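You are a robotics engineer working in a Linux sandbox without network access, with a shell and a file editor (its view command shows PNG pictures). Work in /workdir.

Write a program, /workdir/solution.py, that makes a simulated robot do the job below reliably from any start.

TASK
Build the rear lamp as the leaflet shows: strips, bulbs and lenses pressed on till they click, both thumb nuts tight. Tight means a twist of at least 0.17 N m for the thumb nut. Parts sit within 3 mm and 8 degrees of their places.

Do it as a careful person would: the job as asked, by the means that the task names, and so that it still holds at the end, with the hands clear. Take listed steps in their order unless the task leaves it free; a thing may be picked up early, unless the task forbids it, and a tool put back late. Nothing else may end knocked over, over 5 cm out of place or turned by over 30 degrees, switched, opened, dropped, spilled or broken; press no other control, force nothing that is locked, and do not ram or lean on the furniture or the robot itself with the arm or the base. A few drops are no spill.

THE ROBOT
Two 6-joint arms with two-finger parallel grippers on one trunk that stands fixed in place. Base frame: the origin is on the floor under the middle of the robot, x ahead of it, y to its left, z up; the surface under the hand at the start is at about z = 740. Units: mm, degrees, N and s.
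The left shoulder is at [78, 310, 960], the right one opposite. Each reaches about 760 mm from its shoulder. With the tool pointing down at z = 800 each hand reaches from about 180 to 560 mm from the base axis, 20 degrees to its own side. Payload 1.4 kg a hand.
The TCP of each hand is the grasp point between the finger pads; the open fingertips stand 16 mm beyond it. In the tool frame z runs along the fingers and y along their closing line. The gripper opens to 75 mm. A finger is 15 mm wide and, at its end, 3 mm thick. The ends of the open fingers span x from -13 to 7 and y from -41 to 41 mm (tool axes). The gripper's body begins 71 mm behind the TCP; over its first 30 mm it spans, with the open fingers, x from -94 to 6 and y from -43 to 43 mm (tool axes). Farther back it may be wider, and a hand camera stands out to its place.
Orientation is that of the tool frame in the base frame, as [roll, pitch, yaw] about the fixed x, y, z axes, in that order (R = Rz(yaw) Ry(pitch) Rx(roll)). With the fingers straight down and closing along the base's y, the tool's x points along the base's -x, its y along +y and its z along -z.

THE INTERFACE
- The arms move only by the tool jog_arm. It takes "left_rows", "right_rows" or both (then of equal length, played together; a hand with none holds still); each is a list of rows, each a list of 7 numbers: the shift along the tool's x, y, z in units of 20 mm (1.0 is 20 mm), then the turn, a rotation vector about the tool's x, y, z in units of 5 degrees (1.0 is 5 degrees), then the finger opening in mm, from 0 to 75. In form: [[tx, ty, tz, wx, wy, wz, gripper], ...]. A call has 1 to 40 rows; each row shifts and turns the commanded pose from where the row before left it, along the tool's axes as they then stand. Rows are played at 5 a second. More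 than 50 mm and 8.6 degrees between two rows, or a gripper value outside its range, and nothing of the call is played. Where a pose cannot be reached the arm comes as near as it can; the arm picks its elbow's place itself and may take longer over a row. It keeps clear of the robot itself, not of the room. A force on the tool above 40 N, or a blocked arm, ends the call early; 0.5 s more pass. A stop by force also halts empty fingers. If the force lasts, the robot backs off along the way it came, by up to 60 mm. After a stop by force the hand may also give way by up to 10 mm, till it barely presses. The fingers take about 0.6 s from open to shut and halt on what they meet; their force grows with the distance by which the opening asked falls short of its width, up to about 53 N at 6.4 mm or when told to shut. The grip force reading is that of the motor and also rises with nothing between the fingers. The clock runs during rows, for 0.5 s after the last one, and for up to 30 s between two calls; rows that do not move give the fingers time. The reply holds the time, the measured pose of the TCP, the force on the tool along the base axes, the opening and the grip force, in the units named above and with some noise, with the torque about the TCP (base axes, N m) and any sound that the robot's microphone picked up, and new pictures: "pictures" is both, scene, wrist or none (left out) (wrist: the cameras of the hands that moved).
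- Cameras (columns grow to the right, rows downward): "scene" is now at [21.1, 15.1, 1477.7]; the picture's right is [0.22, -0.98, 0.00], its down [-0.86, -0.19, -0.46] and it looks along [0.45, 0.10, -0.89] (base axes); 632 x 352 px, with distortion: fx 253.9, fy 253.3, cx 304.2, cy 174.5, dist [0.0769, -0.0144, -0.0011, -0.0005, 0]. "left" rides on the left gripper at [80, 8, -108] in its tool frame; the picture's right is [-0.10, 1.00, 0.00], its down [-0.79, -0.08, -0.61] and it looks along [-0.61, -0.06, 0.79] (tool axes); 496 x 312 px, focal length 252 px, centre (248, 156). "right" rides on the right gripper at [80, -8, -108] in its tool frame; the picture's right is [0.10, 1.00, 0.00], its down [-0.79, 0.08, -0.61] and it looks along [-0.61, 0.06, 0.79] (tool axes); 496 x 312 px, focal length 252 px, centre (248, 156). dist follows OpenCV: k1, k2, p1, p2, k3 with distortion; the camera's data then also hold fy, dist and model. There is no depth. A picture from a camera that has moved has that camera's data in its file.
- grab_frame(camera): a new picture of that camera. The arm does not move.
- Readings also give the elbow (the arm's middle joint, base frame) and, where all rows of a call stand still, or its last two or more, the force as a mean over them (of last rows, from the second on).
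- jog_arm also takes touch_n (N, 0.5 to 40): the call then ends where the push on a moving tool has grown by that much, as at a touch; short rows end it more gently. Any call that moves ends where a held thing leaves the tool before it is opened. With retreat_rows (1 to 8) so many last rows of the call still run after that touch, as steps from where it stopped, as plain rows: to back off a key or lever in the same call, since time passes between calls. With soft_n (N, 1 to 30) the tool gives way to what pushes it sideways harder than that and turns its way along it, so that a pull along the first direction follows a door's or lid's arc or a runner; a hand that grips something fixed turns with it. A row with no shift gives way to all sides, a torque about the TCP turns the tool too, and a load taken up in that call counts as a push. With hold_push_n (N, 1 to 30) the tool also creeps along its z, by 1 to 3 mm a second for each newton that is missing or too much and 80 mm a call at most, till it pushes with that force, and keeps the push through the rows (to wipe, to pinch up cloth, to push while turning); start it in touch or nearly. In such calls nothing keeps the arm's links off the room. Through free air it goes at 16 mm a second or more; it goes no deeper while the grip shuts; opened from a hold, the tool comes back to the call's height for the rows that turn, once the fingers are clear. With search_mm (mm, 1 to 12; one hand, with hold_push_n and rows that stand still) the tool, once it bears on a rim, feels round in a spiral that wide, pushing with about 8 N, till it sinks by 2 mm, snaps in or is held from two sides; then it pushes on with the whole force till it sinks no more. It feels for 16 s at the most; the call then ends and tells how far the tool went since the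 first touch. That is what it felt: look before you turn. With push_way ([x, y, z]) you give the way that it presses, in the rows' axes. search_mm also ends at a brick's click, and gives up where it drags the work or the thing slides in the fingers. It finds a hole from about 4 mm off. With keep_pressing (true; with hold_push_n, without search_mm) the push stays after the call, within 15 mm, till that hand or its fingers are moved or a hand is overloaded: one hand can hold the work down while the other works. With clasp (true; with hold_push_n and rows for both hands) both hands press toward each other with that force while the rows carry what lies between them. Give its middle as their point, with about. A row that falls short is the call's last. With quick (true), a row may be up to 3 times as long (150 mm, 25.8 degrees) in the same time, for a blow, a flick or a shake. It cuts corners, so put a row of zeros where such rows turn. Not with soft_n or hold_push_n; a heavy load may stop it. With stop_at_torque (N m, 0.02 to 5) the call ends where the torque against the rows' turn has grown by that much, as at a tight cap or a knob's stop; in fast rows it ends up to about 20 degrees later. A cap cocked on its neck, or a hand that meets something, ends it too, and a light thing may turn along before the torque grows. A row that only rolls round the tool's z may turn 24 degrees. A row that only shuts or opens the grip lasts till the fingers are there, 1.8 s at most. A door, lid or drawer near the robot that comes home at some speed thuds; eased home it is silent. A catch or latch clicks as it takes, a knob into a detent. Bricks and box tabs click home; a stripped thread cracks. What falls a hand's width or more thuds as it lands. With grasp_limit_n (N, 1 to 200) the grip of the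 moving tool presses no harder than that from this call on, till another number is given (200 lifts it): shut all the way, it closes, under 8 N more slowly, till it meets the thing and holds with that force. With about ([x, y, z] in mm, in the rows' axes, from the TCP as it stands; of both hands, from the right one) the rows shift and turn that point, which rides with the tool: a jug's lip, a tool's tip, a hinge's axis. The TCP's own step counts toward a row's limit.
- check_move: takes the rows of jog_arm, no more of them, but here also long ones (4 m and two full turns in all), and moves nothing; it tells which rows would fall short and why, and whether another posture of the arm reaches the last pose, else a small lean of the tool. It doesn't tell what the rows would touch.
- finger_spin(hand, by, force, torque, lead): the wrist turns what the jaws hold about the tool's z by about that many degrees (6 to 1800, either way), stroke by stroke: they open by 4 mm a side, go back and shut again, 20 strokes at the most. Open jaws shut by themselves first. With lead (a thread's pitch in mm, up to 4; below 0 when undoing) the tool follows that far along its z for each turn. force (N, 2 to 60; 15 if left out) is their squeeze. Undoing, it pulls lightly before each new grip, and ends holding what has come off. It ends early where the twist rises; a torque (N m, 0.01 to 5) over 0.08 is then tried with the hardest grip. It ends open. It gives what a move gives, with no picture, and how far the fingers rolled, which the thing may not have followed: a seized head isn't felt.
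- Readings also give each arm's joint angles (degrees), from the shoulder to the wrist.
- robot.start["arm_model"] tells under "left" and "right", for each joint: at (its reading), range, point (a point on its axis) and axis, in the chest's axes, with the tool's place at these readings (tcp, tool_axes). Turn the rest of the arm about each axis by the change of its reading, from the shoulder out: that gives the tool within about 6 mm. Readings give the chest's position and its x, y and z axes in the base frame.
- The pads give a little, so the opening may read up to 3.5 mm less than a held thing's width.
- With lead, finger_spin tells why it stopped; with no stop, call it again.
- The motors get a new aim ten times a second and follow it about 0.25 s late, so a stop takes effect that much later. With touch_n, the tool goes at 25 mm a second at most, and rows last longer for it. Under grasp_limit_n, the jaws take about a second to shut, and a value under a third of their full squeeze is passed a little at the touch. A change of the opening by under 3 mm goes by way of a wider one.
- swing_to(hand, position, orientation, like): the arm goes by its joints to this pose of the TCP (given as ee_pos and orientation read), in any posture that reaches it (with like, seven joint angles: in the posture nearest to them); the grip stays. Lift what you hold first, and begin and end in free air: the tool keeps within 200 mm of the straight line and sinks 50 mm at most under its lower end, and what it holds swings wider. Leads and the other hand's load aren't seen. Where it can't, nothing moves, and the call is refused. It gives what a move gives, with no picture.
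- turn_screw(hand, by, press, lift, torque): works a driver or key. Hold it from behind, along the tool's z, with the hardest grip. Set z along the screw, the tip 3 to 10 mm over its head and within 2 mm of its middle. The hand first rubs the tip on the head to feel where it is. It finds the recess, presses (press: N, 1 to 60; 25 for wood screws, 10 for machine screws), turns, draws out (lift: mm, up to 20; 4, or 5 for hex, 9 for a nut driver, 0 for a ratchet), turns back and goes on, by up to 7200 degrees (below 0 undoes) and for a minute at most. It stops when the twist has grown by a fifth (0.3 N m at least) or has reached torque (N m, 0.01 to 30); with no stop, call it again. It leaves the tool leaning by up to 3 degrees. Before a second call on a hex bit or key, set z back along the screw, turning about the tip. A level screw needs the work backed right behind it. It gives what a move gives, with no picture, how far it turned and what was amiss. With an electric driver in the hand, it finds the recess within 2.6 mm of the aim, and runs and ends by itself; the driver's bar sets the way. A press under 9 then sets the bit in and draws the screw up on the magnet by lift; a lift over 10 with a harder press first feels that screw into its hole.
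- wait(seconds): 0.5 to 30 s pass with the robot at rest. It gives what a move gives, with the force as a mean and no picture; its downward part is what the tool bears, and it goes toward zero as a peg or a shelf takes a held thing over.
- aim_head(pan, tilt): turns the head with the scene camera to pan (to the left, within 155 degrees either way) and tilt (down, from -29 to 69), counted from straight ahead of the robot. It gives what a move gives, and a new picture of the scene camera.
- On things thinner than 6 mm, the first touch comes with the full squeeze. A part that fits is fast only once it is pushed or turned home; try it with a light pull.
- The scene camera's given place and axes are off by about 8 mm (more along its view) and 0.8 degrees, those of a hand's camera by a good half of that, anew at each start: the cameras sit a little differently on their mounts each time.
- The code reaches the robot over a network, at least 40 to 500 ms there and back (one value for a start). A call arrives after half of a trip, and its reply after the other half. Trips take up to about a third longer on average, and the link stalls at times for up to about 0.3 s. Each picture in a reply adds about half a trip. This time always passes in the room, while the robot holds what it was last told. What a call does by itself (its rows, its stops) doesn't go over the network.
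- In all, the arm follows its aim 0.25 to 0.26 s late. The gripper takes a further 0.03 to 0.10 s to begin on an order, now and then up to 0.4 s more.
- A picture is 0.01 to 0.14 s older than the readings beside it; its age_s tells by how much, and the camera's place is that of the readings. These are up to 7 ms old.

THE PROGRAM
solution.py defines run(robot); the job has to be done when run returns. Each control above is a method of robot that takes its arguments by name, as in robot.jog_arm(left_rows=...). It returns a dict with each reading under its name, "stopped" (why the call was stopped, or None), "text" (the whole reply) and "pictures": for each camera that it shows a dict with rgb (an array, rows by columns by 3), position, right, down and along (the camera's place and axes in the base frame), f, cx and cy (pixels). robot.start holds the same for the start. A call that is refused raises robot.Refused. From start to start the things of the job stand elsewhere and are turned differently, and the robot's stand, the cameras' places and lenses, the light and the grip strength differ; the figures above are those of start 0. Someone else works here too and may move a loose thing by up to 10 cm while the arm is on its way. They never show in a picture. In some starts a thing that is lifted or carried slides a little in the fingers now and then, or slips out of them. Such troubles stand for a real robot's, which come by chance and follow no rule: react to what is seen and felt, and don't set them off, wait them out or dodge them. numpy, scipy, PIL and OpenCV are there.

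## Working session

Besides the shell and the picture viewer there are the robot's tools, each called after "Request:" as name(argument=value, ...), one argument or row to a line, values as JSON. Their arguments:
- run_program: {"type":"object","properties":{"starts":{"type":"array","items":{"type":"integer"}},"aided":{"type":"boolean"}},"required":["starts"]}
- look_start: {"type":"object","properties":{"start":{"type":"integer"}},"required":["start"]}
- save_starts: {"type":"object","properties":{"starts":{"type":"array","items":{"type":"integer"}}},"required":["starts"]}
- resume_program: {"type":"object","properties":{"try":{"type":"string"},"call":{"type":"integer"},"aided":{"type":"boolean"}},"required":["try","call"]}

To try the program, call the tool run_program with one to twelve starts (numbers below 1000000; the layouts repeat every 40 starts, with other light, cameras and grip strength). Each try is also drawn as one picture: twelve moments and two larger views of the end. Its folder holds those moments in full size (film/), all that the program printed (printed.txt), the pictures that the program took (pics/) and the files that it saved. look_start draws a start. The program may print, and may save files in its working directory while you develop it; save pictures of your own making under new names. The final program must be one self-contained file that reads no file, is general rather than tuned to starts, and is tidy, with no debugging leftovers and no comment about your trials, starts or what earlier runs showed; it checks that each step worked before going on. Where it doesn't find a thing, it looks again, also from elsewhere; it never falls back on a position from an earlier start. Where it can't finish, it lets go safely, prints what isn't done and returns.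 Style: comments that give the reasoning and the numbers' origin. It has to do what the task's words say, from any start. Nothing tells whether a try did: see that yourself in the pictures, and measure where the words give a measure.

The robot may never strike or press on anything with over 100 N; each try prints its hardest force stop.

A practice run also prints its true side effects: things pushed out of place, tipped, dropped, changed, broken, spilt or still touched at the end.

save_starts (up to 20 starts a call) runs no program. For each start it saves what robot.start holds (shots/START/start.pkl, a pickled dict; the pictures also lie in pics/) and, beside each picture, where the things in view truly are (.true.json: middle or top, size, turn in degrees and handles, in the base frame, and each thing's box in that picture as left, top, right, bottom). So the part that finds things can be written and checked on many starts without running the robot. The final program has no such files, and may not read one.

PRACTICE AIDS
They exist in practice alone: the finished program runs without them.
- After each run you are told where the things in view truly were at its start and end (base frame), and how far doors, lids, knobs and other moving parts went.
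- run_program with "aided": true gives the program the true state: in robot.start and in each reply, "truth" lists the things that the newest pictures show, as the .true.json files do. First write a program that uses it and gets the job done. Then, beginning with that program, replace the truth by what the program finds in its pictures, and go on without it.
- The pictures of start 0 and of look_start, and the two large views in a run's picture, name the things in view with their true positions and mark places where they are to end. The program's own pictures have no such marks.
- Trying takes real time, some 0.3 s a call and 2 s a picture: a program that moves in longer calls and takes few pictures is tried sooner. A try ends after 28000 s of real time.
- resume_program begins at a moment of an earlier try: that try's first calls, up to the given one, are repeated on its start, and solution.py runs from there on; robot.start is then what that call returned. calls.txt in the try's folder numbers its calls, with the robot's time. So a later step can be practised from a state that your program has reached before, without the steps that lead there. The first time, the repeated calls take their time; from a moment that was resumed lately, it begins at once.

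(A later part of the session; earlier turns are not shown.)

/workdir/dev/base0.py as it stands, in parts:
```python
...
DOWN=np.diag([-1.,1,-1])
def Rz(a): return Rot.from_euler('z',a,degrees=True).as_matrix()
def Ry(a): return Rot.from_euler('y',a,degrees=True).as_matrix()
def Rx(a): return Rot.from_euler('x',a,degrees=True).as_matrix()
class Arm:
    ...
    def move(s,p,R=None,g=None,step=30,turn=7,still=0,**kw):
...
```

View /workdir/runs/004_start0/film.png

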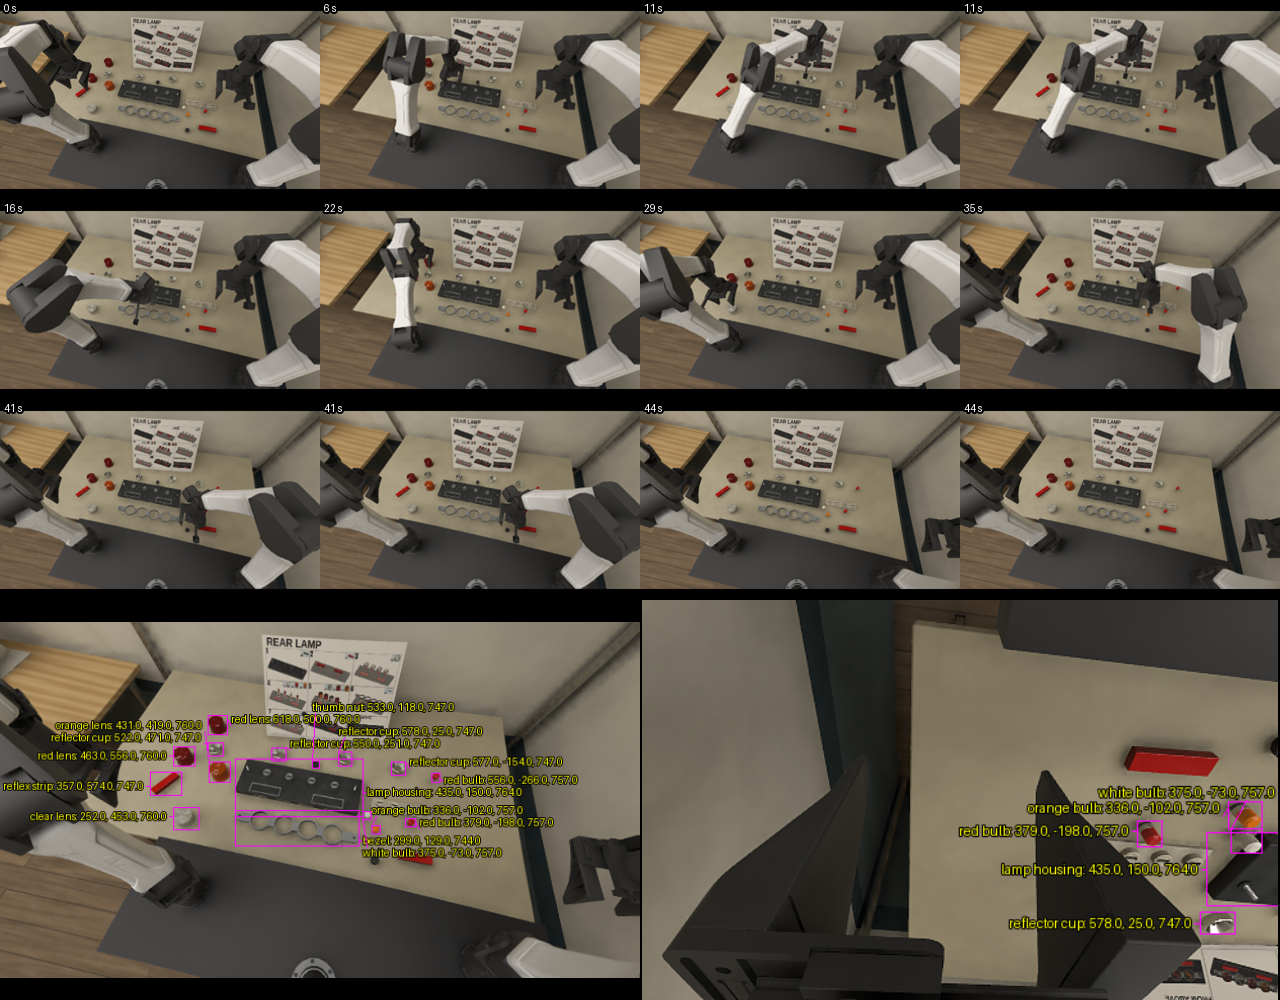

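```bash
cd /workdir; cat > dev/mont.py <<'E'
import sys,cv2,numpy as np,os
# usage: mont.py out scale cols files...
out=sys.argv[1];sc=float(sys.argv[2]);cols=int(sys.argv[3])
ims=[]
for f in sys.argv[4:]:
    im=cv2.imread(f)
    if 'scene' not in f and 'film' not in f and os.environ.get('NOROT') is None: im=im[::-1,::-1].copy()
    g=float(os.environ.get('GAM',1))
    if g!=1: im=(255*(im/255.)**g).astype(np.uint8)
    im=cv2.resize(im,None,fx=sc,fy=sc,interpolation=cv2.INTER_CUBIC if sc>1 else cv2.INTER_AREA)
    cv2.putText(im,os.path.basename(f)[:-4],(4,14),0,0.5,(0,255,255),1)
    ims.append(im)
H=max(i.shape[0] for i in ims);W=max(i.shape[1] for i in ims)
ims=[cv2.copyMakeBorder(i,0,H-i.shape[0],0,W-i.shape[1],0) for i in ims]
while len(ims)%cols: ims.append(np.zeros_like(ims[0]))
cv2.imwrite(out,np.vstack([np.hstack(ims[i:i+cols]) for i in range(0,len(ims),cols)]))
E
P=runs/004_start0/pics
python3 dev/mont.py v/a.png 1.6 2 $P/001_left.png $P/002_left.png $P/003_left.png $P/005_left.png $P/006_left.png $P/007_left.png
python3 dev/mont.py v/b.png 1.6 2 $P/010_left.png $P/011_left.png $P/014_left.png $P/017_left.png $P/019_left.png $P/022_left.png
python3 dev/mont.py v/c.png 1.6 2 $P/025_right.png $P/027_right.png $P/028_right.png $P/030_right.png
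```

```text
(no output)
```

View /workdir/v/a.png

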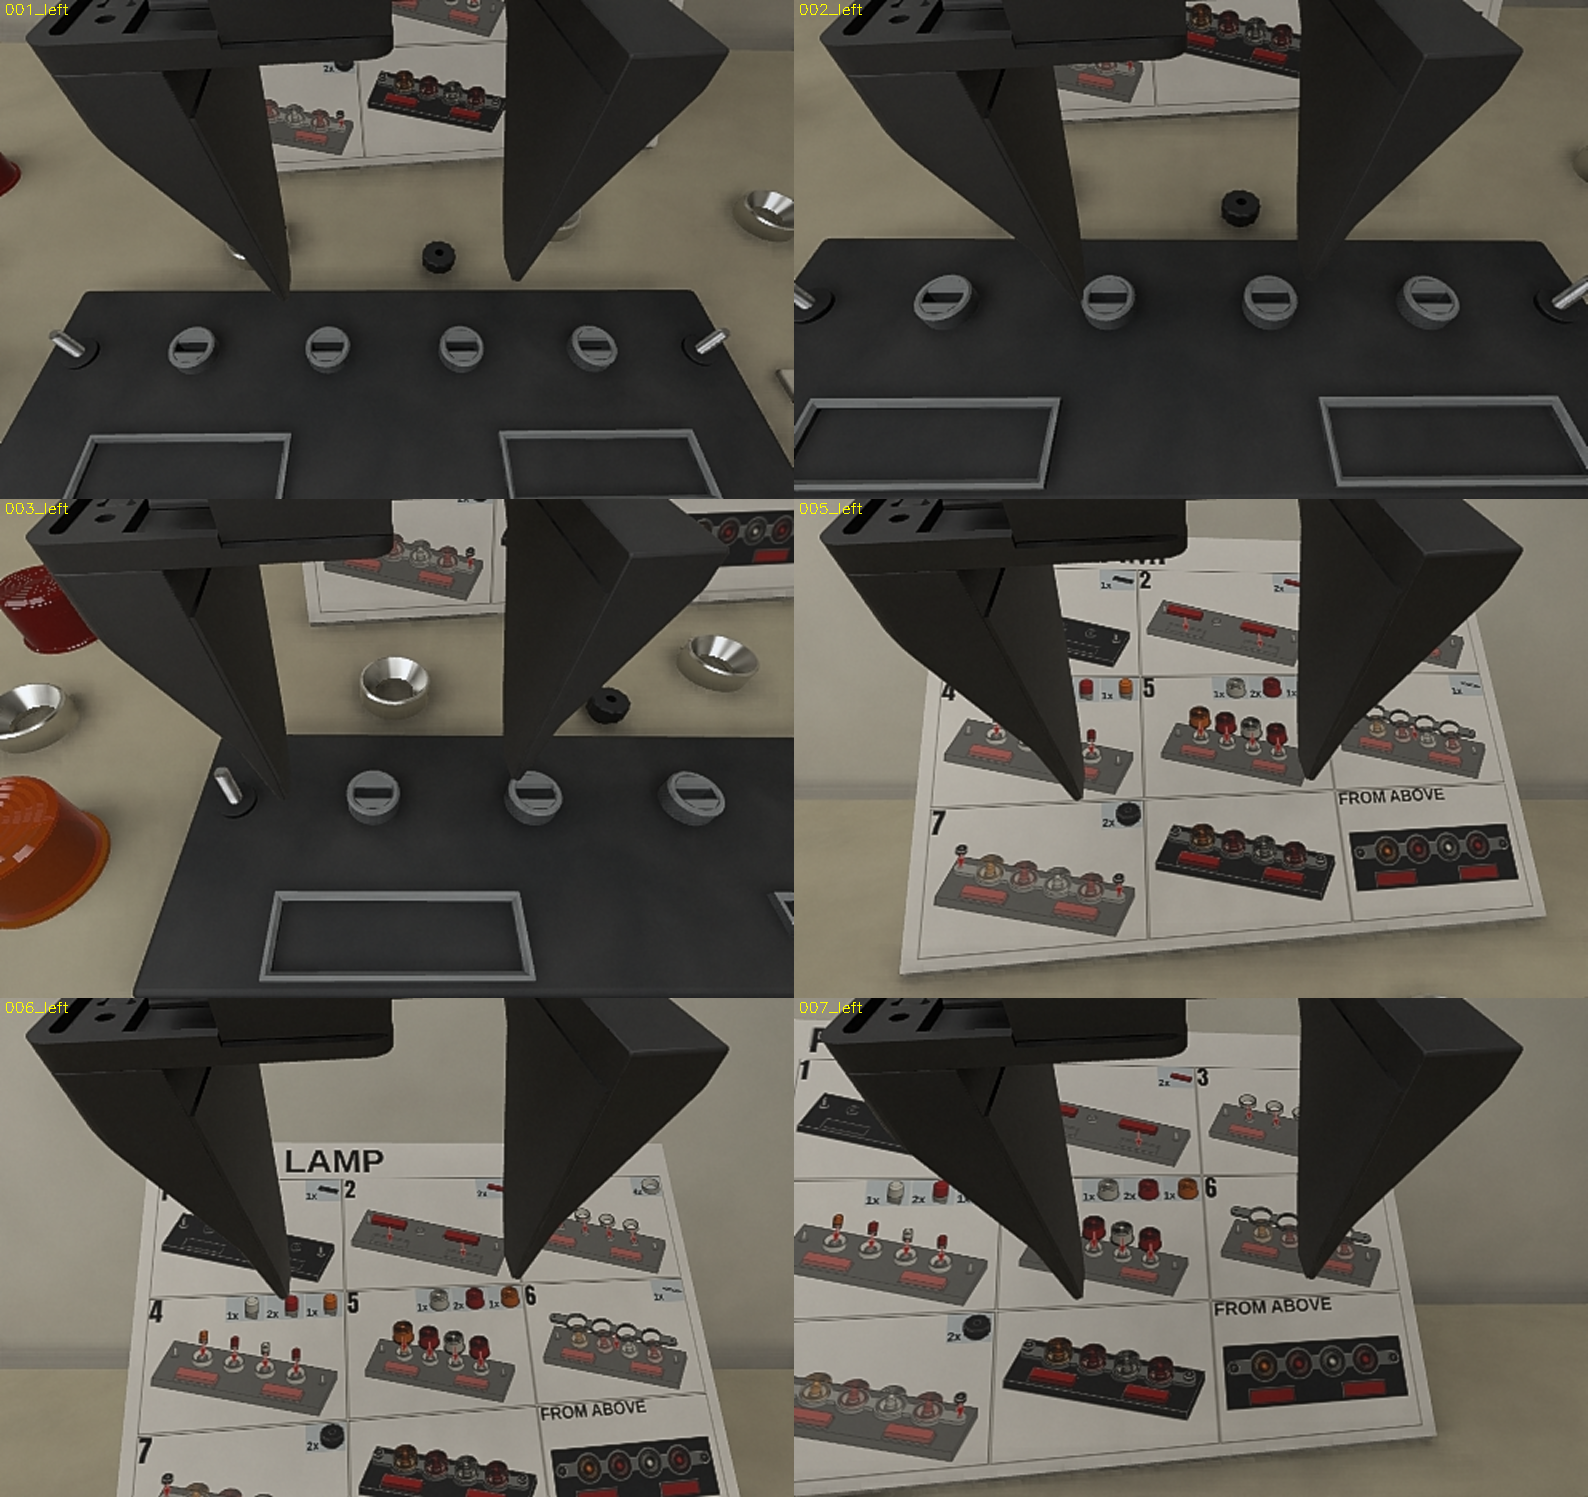

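View /workdir/v/b.png

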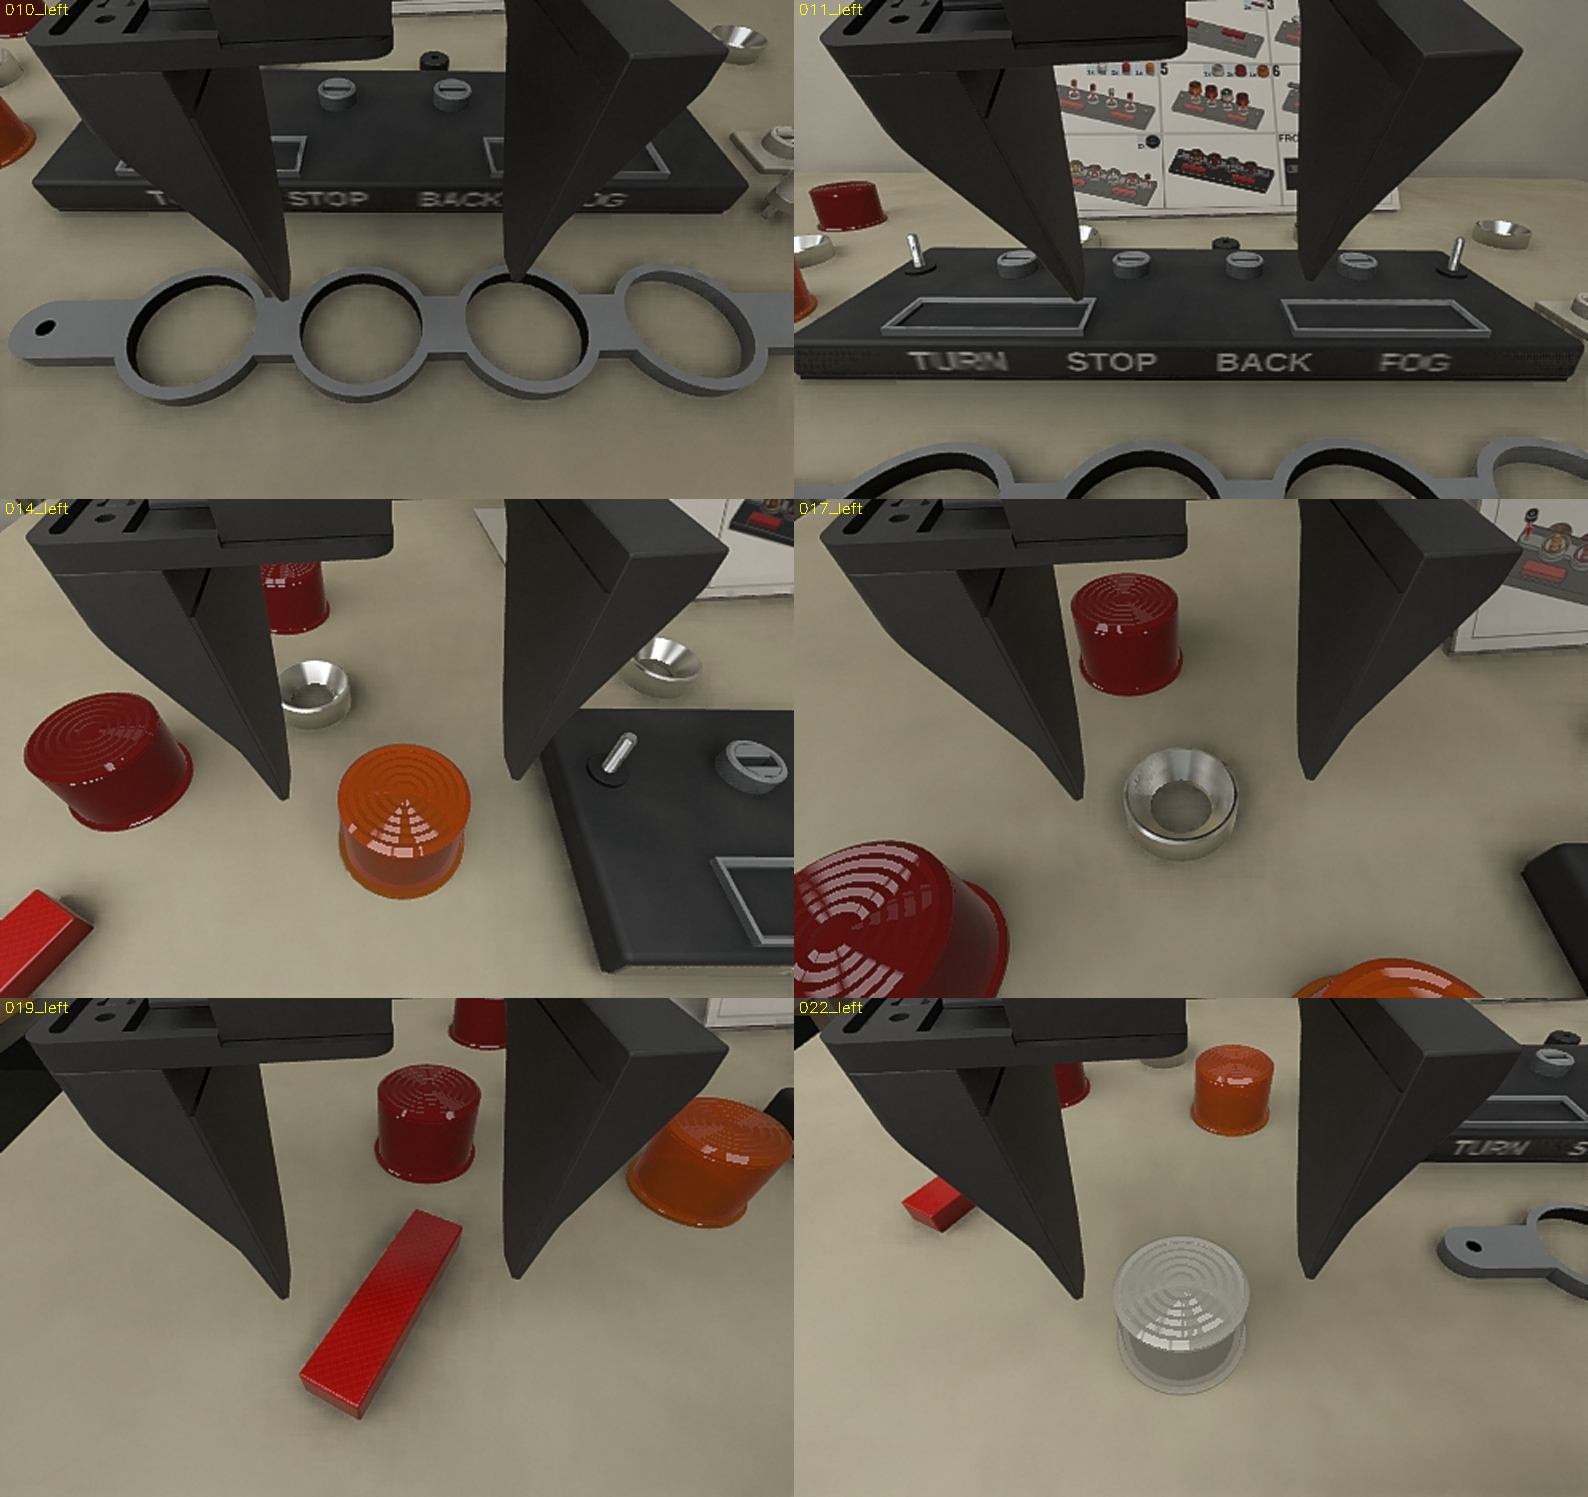

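View /workdir/v/c.png

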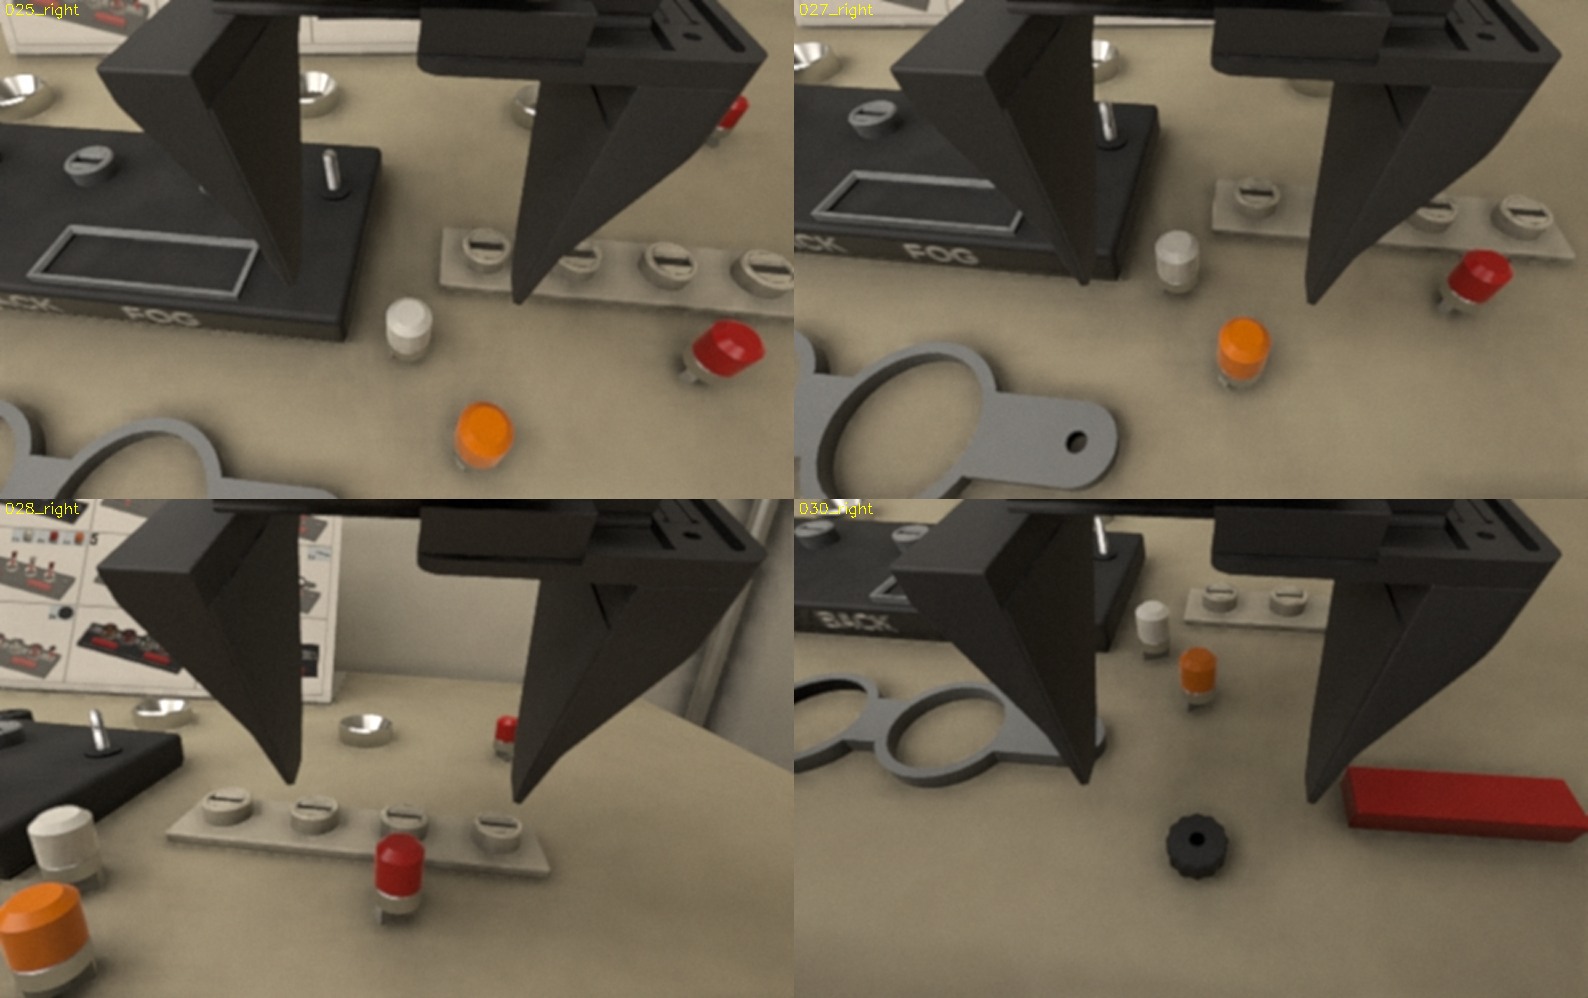

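```bash
cd /workdir; cat > dev/logwrap.py <<'E'
import pickle as _pk
class Logged:
    """development only: records every call and reply"""
    def __init__(s,robot):
        s._r=robot; s.start=robot.start; s.Refused=robot.Refused
        s._f=open('log.pkl','wb'); s._n=0; s._put('start',{},robot.start)
    def _put(s,name,kw,r):
        _pk.dump((s._n,name,kw,r),s._f); s._f.flush(); s._n+=1
    def note(s,*a):
        _pk.dump((s._n-1,'note',a,None),s._f); s._f.flush()
    def __getattr__(s,name):
        fn=getattr(s._r,name)
        def call(**kw):
            r=fn(**kw); s._put(name,kw,r); return r
        return call
E
cat dev/base0.py dev/logwrap.py - > solution.py <<'E'
def run(robot):
    robot=Logged(robot)
    L=Arm(robot,'left');R=Arm(robot,'right')
    R.move([250,-400,950],DOWN)
    for g in (75,60,45,30,15,0):
        R.move([250,-400,950],DOWN,g=g,still=4,pictures='wrist')
    R.move([250,-400,950],DOWN,g=75)
    L.move([300,600,900],DOWN)
    for g in (75,60,45,30,15,0):
        L.move([300,600,900],DOWN,g=g,still=4,pictures='wrist')
    L.move([435,150,880],DOWN,g=75)
    print('zero moves')
    for i in range(3): L.move([435,150,880],DOWN)
    print('x steps')
    for i in list(range(1,9))+list(range(7,-1,-1)): L.move([435+0.5*i,150,880],DOWN)
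    print('y steps')
    for i in list(range(1,9))+list(range(7,-1,-1)): L.move([435,150+0.5*i,880],DOWN)
    print('z steps')
    for i in list(range(1,9))+list(range(7,-1,-1)): L.move([435,150,880+0.5*i],DOWN)
    print('views')
    for p,yaw,ty,tx in [([435,150,850],0,0,0),([400,100,830],0,0,0),([400,200,830],0,0,0),([435,230,830],-60,0,0),([435,230,830],-90,0,0),([435,70,830],-90,0,0),([435,100,840],45,0,0),([435,150,840],0,20,0),([400,150,840],0,-20,0),([435,150,840],0,0,20),([435,150,840],0,0,-20),([380,150,950],0,20,0),([435,150,850],0,0,0),([455,270,815],0,0,0),([455,180,800],0,0,0)]:
        L.move(p,Rz(yaw)@Ry(ty)@Rx(tx)@DOWN,still=2,pictures='wrist')
    L.move([200,550,950],DOWN)
    R.move([400,0,900],DOWN)
    for p,yaw,ty,tx in [([435,150,850],0,0,0),([400,100,830],0,0,0),([400,50,830],0,0,0),([435,70,830],60,0,0),([435,70,830],90,0,0),([435,100,840],45,0,0),([420,100,840],0,20,0),([400,150,840],0,-20,0),([435,100,840],0,0,20),([380,100,950],0,20,0),([455,50,815],0,0,0)]:
        R.move(p,Rz(yaw)@Ry(ty)@Rx(tx)@DOWN,still=2,pictures='wrist')
E
```

```text
(no output)
```

Request:
run_program(
  starts=[0,40,80],
)

```text
start 0: the program ran to its end; ended at 142 s after 95 calls; force stops 0; side effects: none; picture: runs/005_start0/film.png
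truly, at the start (base frame, mm): lamp housing middle [435.0, 150.0, 764.0], turned -90.0 degrees; reflector cup middle [550.0, 251.0, 747.0], turned -39.0 degrees; reflector cup middle [522.0, 471.0, 747.0], turned 138.0 degrees; reflector cup middle [577.0, -154.0, 747.0], turned -86.0 degrees; reflector cup middle [578.0, 25.0, 747.0], turned 146.0 degrees; bezel middle [299.0, 129.0, 744.0], turned 91.0 degrees; orange bulb middle [336.0, -102.0, 757.0], turned 132.0 degrees; orange lens middle [431.0, 419.0, 760.0], turned -159.0 degrees; red bulb middle [556.0, -266.0, 757.0], turned -157.0 degrees; red lens middle [618.0, 500.0, 760.0], turned -163.0 degrees; white bulb middle [375.0, -73.0, 757.0], turned 111.0 degrees; clear lens middle [252.0, 453.0, 760.0], turned 125.0 degrees; red bulb middle [379.0, -198.0, 757.0], turned -54.0 degrees; red lens middle [463.0, 556.0, 760.0], turned 178.0 degrees; thumb nut middle [533.0, 118.0, 747.0], turned 91.0 degrees; reflex strip middle [357.0, 574.0, 747.0], turned 152.0 degrees
truly, at the end (base frame, mm): lamp housing middle [435.0, 150.0, 764.0], turned -90.0 degrees; reflector cup middle [550.0, 251.0, 747.0], turned -39.0 degrees; reflector cup middle [522.0, 471.0, 747.0], turned 138.0 degrees; reflector cup middle [577.0, -154.0, 747.0], turned -86.0 degrees; reflector cup middle [578.0, 25.0, 747.0], turned 146.0 degrees; bezel middle [299.0, 129.0, 744.0], turned 91.0 degrees; orange bulb middle [336.0, -102.0, 757.0], turned 132.0 degrees; orange lens middle [431.0, 419.0, 760.0], turned -159.0 degrees; red bulb middle [556.0, -266.0, 757.0], turned -157.0 degrees; red lens middle [618.0, 500.0, 760.0], turned -163.0 degrees; white bulb middle [375.0, -73.0, 757.0], turned 111.0 degrees; clear lens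 middle [252.0, 453.0, 760.0], turned 125.0 degrees; red bulb middle [379.0, -198.0, 757.0], turned -54.0 degrees; red lens middle [463.0, 556.0, 760.0], turned 178.0 degrees; thumb nut middle [533.0, 118.0, 747.0], turned 91.0 degrees; reflex strip middle [357.0, 574.0, 747.0], turned 152.0 degrees
top None
left t 99.8 cmd [400. 150. 840.] err [-2.4 -8.9 -2.1] rot [ 0.77 -2.57  5.55] F [1.2, -0.9, -0.8] op 75.0 0.0 stop None
left t 101.9 cmd [435. 150. 840.] err [-2.2 -6.1  0.4] rot [ 0.82 -2.57  5.21] F [-2.0, 0.6, -0.9] op 75.0 0.1 stop None
left t 104.3 cmd [435. 150. 840.] err [-2.3 -5.1 -0.5] rot [ 1.23 -2.54  5.82] F [0.9, -0.3, -0.7] op 75.0 0.0 stop None
left t 106.1 cmd [380. 150. 950.] err [  0.1 -12.  -16.5] rot [-1.84 -5.59  6.05] F [-1.8, 0.7, -0.5] op 75.0 0.1 stop None
left t 108.0 cmd [435. 150. 850.] err [ 9.5 -9.5 -9.2] rot [-1.89 -5.61  6.19] F [0.4, -1.0, 0.2] op 75.0 0.0 stop None
left t 110.2 cmd [455. 270. 815.] err [ -0.3  -6.7 -11.2] rot [-1.49 -5.59  6.31] F [0.7, 0.7, 1.1] op 75.0 0.0 stop None
left t 112.2 cmd [455. 180. 800.] err [ 10.5  -7.8 -11.3] rot [-1.9  -5.61  5.99] F [-2.2, 0.3, 0.4] op 75.0 0.2 stop None
left t 116.2 cmd [200. 550. 950.] err [-40.1 -31.8 -47.7] rot [-1.51 -5.39  6.21] F [0.1, -1.7, -1.4] op 75.0 0.1 stop None
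right t 119.8 cmd [400.   0. 900.] err [-2.5  1.3  1.3] rot [0.1 0.1 0.2] F [-5.4, -4.6, -1.0] op 75.0 0.0 stop None
right t 120.7 cmd [435. 150. 850.] err [ -33.  -131.1   44.9] rot [-0.   0.2  0.2] F [-5.4, -3.9, -1.0] op 75.0 0.0 stop None
right t 122.5 cmd [400. 100. 830.] err [ -33.7 -130.6   42.8] rot [ 0.3 -0.1  0. ] F [1.6, 2.2, -0.6] op 75.0 0.1 stop None
right t 124.0 cmd [400.  50. 830.] err [ -31.6 -130.1   43.5] rot [ 0.2 -0.1  0. ] F [3.2, 0.9, 0.0] op 75.0 0.1 stop None
right t 127.0 cmd [435.  70. 830.] err [ -30.4 -131.2   44.1] rot [ 0.21 -0.24 -0.1 ] F [-2.0, -1.8, -0.4] op 75.0 0.0 stop None
right t 129.2 cmd [435.  70. 830.] err [ -31.6 -131.3   42.4] rot [-0.2  0.2 -0.1] F [1.9, 1.5, -0.7] op 75.0 0.1 stop None
right t 131.8 cmd [435. 100. 840.] err [ -31.6 -130.8   43.9] rot [ 0.43 -0.42  0.2 ] F [-3.5, -1.8, -0.4] op 75.0 0.1 stop None
right t 133.3 cmd [420. 100. 840.] err [ -24.3 -133.2   42.1] rot [  5.05 -12.37  26.91] F [1.4, 0.8, 1.2] op 75.0 0.1 stop None
right t 135.7 cmd [400. 150. 840.] err [ -45.4 -147.4   38.3] rot [  5.06 -11.99  26.7 ] F [1.9, 3.2, -0.8] op 75.0 0.1 stop None
right t 137.8 cmd [435. 100. 840.] err [ -26.1 -127.3   45.8] rot [  4.97 -12.41  26.51] F [0.8, 0.3, -0.8] op 75.0 0.1 stop None
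right t 139.6 cmd [380. 100. 950.] err [ -35.2 -162.9   16.7] rot [  7.75 -13.78  26.4 ] F [1.2, 1.6, 0.4] op 75.0 0.0 stop None
right t 142.0 cmd [455.  50. 815.] err [  5.7 -97.8  38.4] rot [  7.82 -13.82  26.43] F [1.8, 1.9, 0.4] op 75.0 0.1 stop None

start 40: the program ran to its end; ended at 154 s after 95 calls; force stops 0; side effects: none; picture: runs/005_start40/film.png
truly, at the start (base frame, mm): lamp housing middle [435.0, 150.0, 764.0], turned -90.0 degrees; reflector cup middle [550.0, 251.0, 747.0], turned -39.0 degrees; reflector cup middle [522.0, 472.0, 747.0], turned 138.0 degrees; reflector cup middle [577.0, -154.0, 747.0], turned -86.0 degrees; reflector cup middle [578.0, 25.0, 747.0], turned 146.0 degrees; bezel middle [299.0, 129.0, 744.0], turned 91.0 degrees; orange bulb middle [336.0, -102.0, 757.0], turned 132.0 degrees; orange lens middle [431.0, 419.0, 760.0], turned -159.0 degrees; red lens middle [618.0, 500.0, 760.0], turned -163.0 degrees; white bulb middle [375.0, -73.0, 757.0], turned 111.0 degrees; clear lens middle [252.0, 453.0, 760.0], turned 125.0 degrees; red bulb middle [379.0, -198.0, 757.0], turned -54.0 degrees; red lens middle [462.0, 556.0, 760.0], turned 179.0 degrees; thumb nut middle [533.0, 118.0, 747.0], turned 91.0 degrees; reflex strip middle [357.0, 574.0, 747.0], turned 152.0 degrees; thumb nut middle [249.0, -110.0, 747.0], turned 52.0 degrees
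truly, at the end (base frame, mm): lamp housing middle [435.0, 150.0, 764.0], turned -90.0 degrees; reflector cup middle [550.0, 251.0, 747.0], turned -39.0 degrees; reflector cup middle [522.0, 472.0, 747.0], turned 138.0 degrees; reflector cup middle [577.0, -154.0, 747.0], turned -86.0 degrees; reflector cup middle [578.0, 25.0, 747.0], turned 146.0 degrees; bezel middle [299.0, 129.0, 744.0], turned 91.0 degrees; orange bulb middle [336.0, -102.0, 757.0], turned 132.0 degrees; orange lens middle [431.0, 419.0, 760.0], turned -159.0 degrees; red bulb middle [556.0, -266.0, 757.0], turned -156.0 degrees; red lens middle [618.0, 500.0, 760.0], turned -163.0 degrees; white bulb middle [375.0, -73.0, 757.0], turned 111.0 degrees; clear lens middle [252.0, 453.0, 760.0], turned 125.0 degrees; red bulb middle [379.0, -198.0, 757.0], turned -54.0 degrees; red lens middle [462.0, 556.0, 760.0], turned 179.0 degrees; thumb nut middle [533.0, 118.0, 747.0], turned 91.0 degrees; reflex strip middle [357.0, 574.0, 747.0], turned 152.0 degrees

left t 108.8 cmd [400. 150. 840.] err [-3.4 -9.2 -2.2] rot [ 0.87 -2.56  5.59] F [1.5, -0.1, -1.2] op 75.0 0.0 stop None
left t 111.1 cmd [435. 150. 840.] err [-3.4 -4.8  0.1] rot [ 0.83 -2.66  5.42] F [-2.9, 2.0, -0.5] op 75.0 0.3 stop None
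left t 113.6 cmd [435. 150. 840.] err [-2.7 -4.6 -1. ] rot [ 1.14 -2.75  5.82] F [2.6, -0.2, -0.3] op 75.0 0.1 stop None
left t 115.6 cmd [380. 150. 950.] err [ -2.  -11.8 -17.5] rot [-1.58 -5.18  5.77] F [-6.3, 1.9, -2.3] op 75.0 0.1 stop None
left t 117.7 cmd [435. 150. 850.] err [  5.8  -7.8 -10.2] rot [-1.34 -4.98  6.03] F [-0.6, -1.1, 0.8] op 75.0 0.1 stop None
left t 120.0 cmd [455. 270. 815.] err [ -2.2  -5.2 -12.7] rot [-1.02 -5.07  6.24] F [-0.7, 0.7, 0.0] op 75.0 0.0 stop None
left t 122.1 cmd [455. 180. 800.] err [ 9.8 -5.8 -9.8] rot [-1.54 -5.09  5.82] F [-3.0, 0.3, 0.4] op 75.0 0.0 stop None
left t 126.2 cmd [200. 550. 950.] err [-40.1 -32.9 -46.2] rot [-1.03 -4.97  6.14] F [-0.1, -2.8, -0.5] op 75.0 0.0 stop None
right t 130.0 cmd [400.   0. 900.] err [-2.4  0.6  2.5] rot [0.3 0.4 0.1] F [-5.8, -4.9, -1.2] op 74.9 0.1 stop None
right t 130.9 cmd [435. 150. 850.] err [ -33.  -129.7   44.7] rot [ 0.2 -0.3  0.3] F [-4.5, -3.6, -0.5] op 74.9 0.1 stop None
right t 132.8 cmd [400. 100. 830.] err [ -33.3 -129.9   43.1] rot [ 0.1 -0.1 -0.1] F [1.9, 2.0, 0.9] op 74.9 0.1 stop None
right t 134.5 cmd [400.  50. 830.] err [ -32.2 -130.6   43.9] rot [ 0.1 -0.2 -0.1] F [1.5, 2.0, -0.9] op 74.9 0.0 stop None
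right t 137.6 cmd [435.  70. 830.] err [ -31.3 -131.6   44.1] rot [ 0.33 -0.42 -0.2 ] F [-2.4, -0.9, -0.6] op 74.9 0.1 stop None
right t 139.9 cmd [435.  70. 830.] err [ -32.7 -131.2   42.4] rot [-0.1  0.1 -0.1] F [2.6, 1.4, -0.1] op 74.9 0.0 stop None
right t 142.6 cmd [435. 100. 840.] err [ -32.7 -130.6   43.1] rot [ 0.21 -0.21  0.1 ] F [2.1, 1.8, 0.6] op 74.9 0.0 stop None
right t 144.3 cmd [420. 100. 840.] err [ -24.2 -132.4   42.2] rot [  5.16 -12.76  27.83] F [-1.2, -0.2, 0.3] op 74.9 0.0 stop None
right t 146.8 cmd [400. 150. 840.] err [ -44.6 -146.8   37. ] rot [  5.26 -12.24  27.9 ] F [2.7, 1.6, -0.6] op 74.9 0.1 stop None
right t 149.1 cmd [435. 100. 840.] err [ -24.8 -127.    45. ] rot [  5.09 -12.68  27.79] F [-1.7, 0.3, 0.7] op 74.9 0.1 stop None
right t 151.0 cmd [380. 100. 950.] err [ -31.3 -161.2   17.5] rot [  8.64 -14.45  27.69] F [-4.4, -3.6, -2.5] op 74.9 0.0 stop None
right t 153.5 cmd [455.  50. 815.] err [  9.4 -93.5  38.8] rot [  8.37 -14.4   27.18] F [-1.7, -0.3, 0.3] op 74.9 0.0 stop None

start 80: the program crashed; ended at 0 s after 1 calls; force stops 0; side effects: none; picture: runs/005_start80/film.png
truly, at the start (base frame, mm): lamp housing middle [435.0, 150.0, 764.0], turned -90.0 degrees; reflector cup middle [550.0, 251.0, 747.0], turned -39.0 degrees; reflector cup middle [522.0, 471.0, 747.0], turned 138.0 degrees; reflector cup middle [577.0, -154.0, 747.0], turned -86.0 degrees; reflector cup middle [578.0, 25.0, 747.0], turned 146.0 degrees; bezel middle [299.0, 129.0, 744.0], turned 91.0 degrees; orange bulb middle [336.0, -102.0, 757.0], turned 132.0 degrees; orange lens middle [431.0, 419.0, 760.0], turned -159.0 degrees; red lens middle [618.0, 500.0, 760.0], turned -163.0 degrees; white bulb middle [375.0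, -73.0, 757.0], turned 111.0 degrees; clear lens middle [252.0, 453.0, 760.0], turned 125.0 degrees; red bulb middle [379.0, -198.0, 757.0], turned -54.0 degrees; red lens middle [463.0, 556.0, 760.0], turned 178.0 degrees; thumb nut middle [533.0, 118.0, 747.0], turned 91.0 degrees; reflex strip middle [357.0, 574.0, 747.0], turned 152.0 degrees; thumb nut middle [249.0, -111.0, 747.0], turned 52.0 degrees
truly, at the end (base frame, mm): lamp housing middle [435.0, 150.0, 764.0], turned -90.0 degrees; reflector cup middle [550.0, 251.0, 747.0], turned -39.0 degrees; reflector cup middle [522.0, 471.0, 747.0], turned 138.0 degrees; reflector cup middle [577.0, -154.0, 747.0], turned -86.0 degrees; reflector cup middle [578.0, 25.0, 747.0], turned 146.0 degrees; bezel middle [299.0, 129.0, 744.0], turned 91.0 degrees; orange bulb middle [336.0, -102.0, 757.0], turned 132.0 degrees; orange lens middle [431.0, 419.0, 760.0], turned -159.0 degrees; red lens middle [618.0, 500.0, 760.0], turned -163.0 degrees; white bulb middle [375.0, -73.0, 757.0], turned 111.0 degrees; clear lens middle [252.0, 453.0, 760.0], turned 125.0 degrees; red bulb middle [379.0, -198.0, 757.0], turned -54.0 degrees; red lens middle [463.0, 556.0, 760.0], turned 178.0 degrees; thumb nut middle [533.0, 118.0, 747.0], turned 91.0 degrees; reflex strip middle [357.0, 574.0, 747.0], turned 152.0 degrees; thumb nut middle [249.0, -111.0, 747.0], turned 52.0 degrees
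Traceback (most recent call last):
  File "solution.py", line 52, in run
    R.move([250,-400,950],DOWN)
    ~~~~~~^^^^^^^^^^^^^^^^^^^^^
  File "solution.py", line 29, in move
    s.last=s.r.jog_arm(**{s.side+'_rows':rows[:40]},**k); rows=rows[40:]
           ~~~~~~~~~~~^^^^^^^^^^^^^^^^^^^^^^^^^^^^^^^^^^
  File "solution.py", line 47, in call
    r=fn(**kw); s._put(name,kw,r); return r
Refused: 75.2 is not a number from 0 to 75
```

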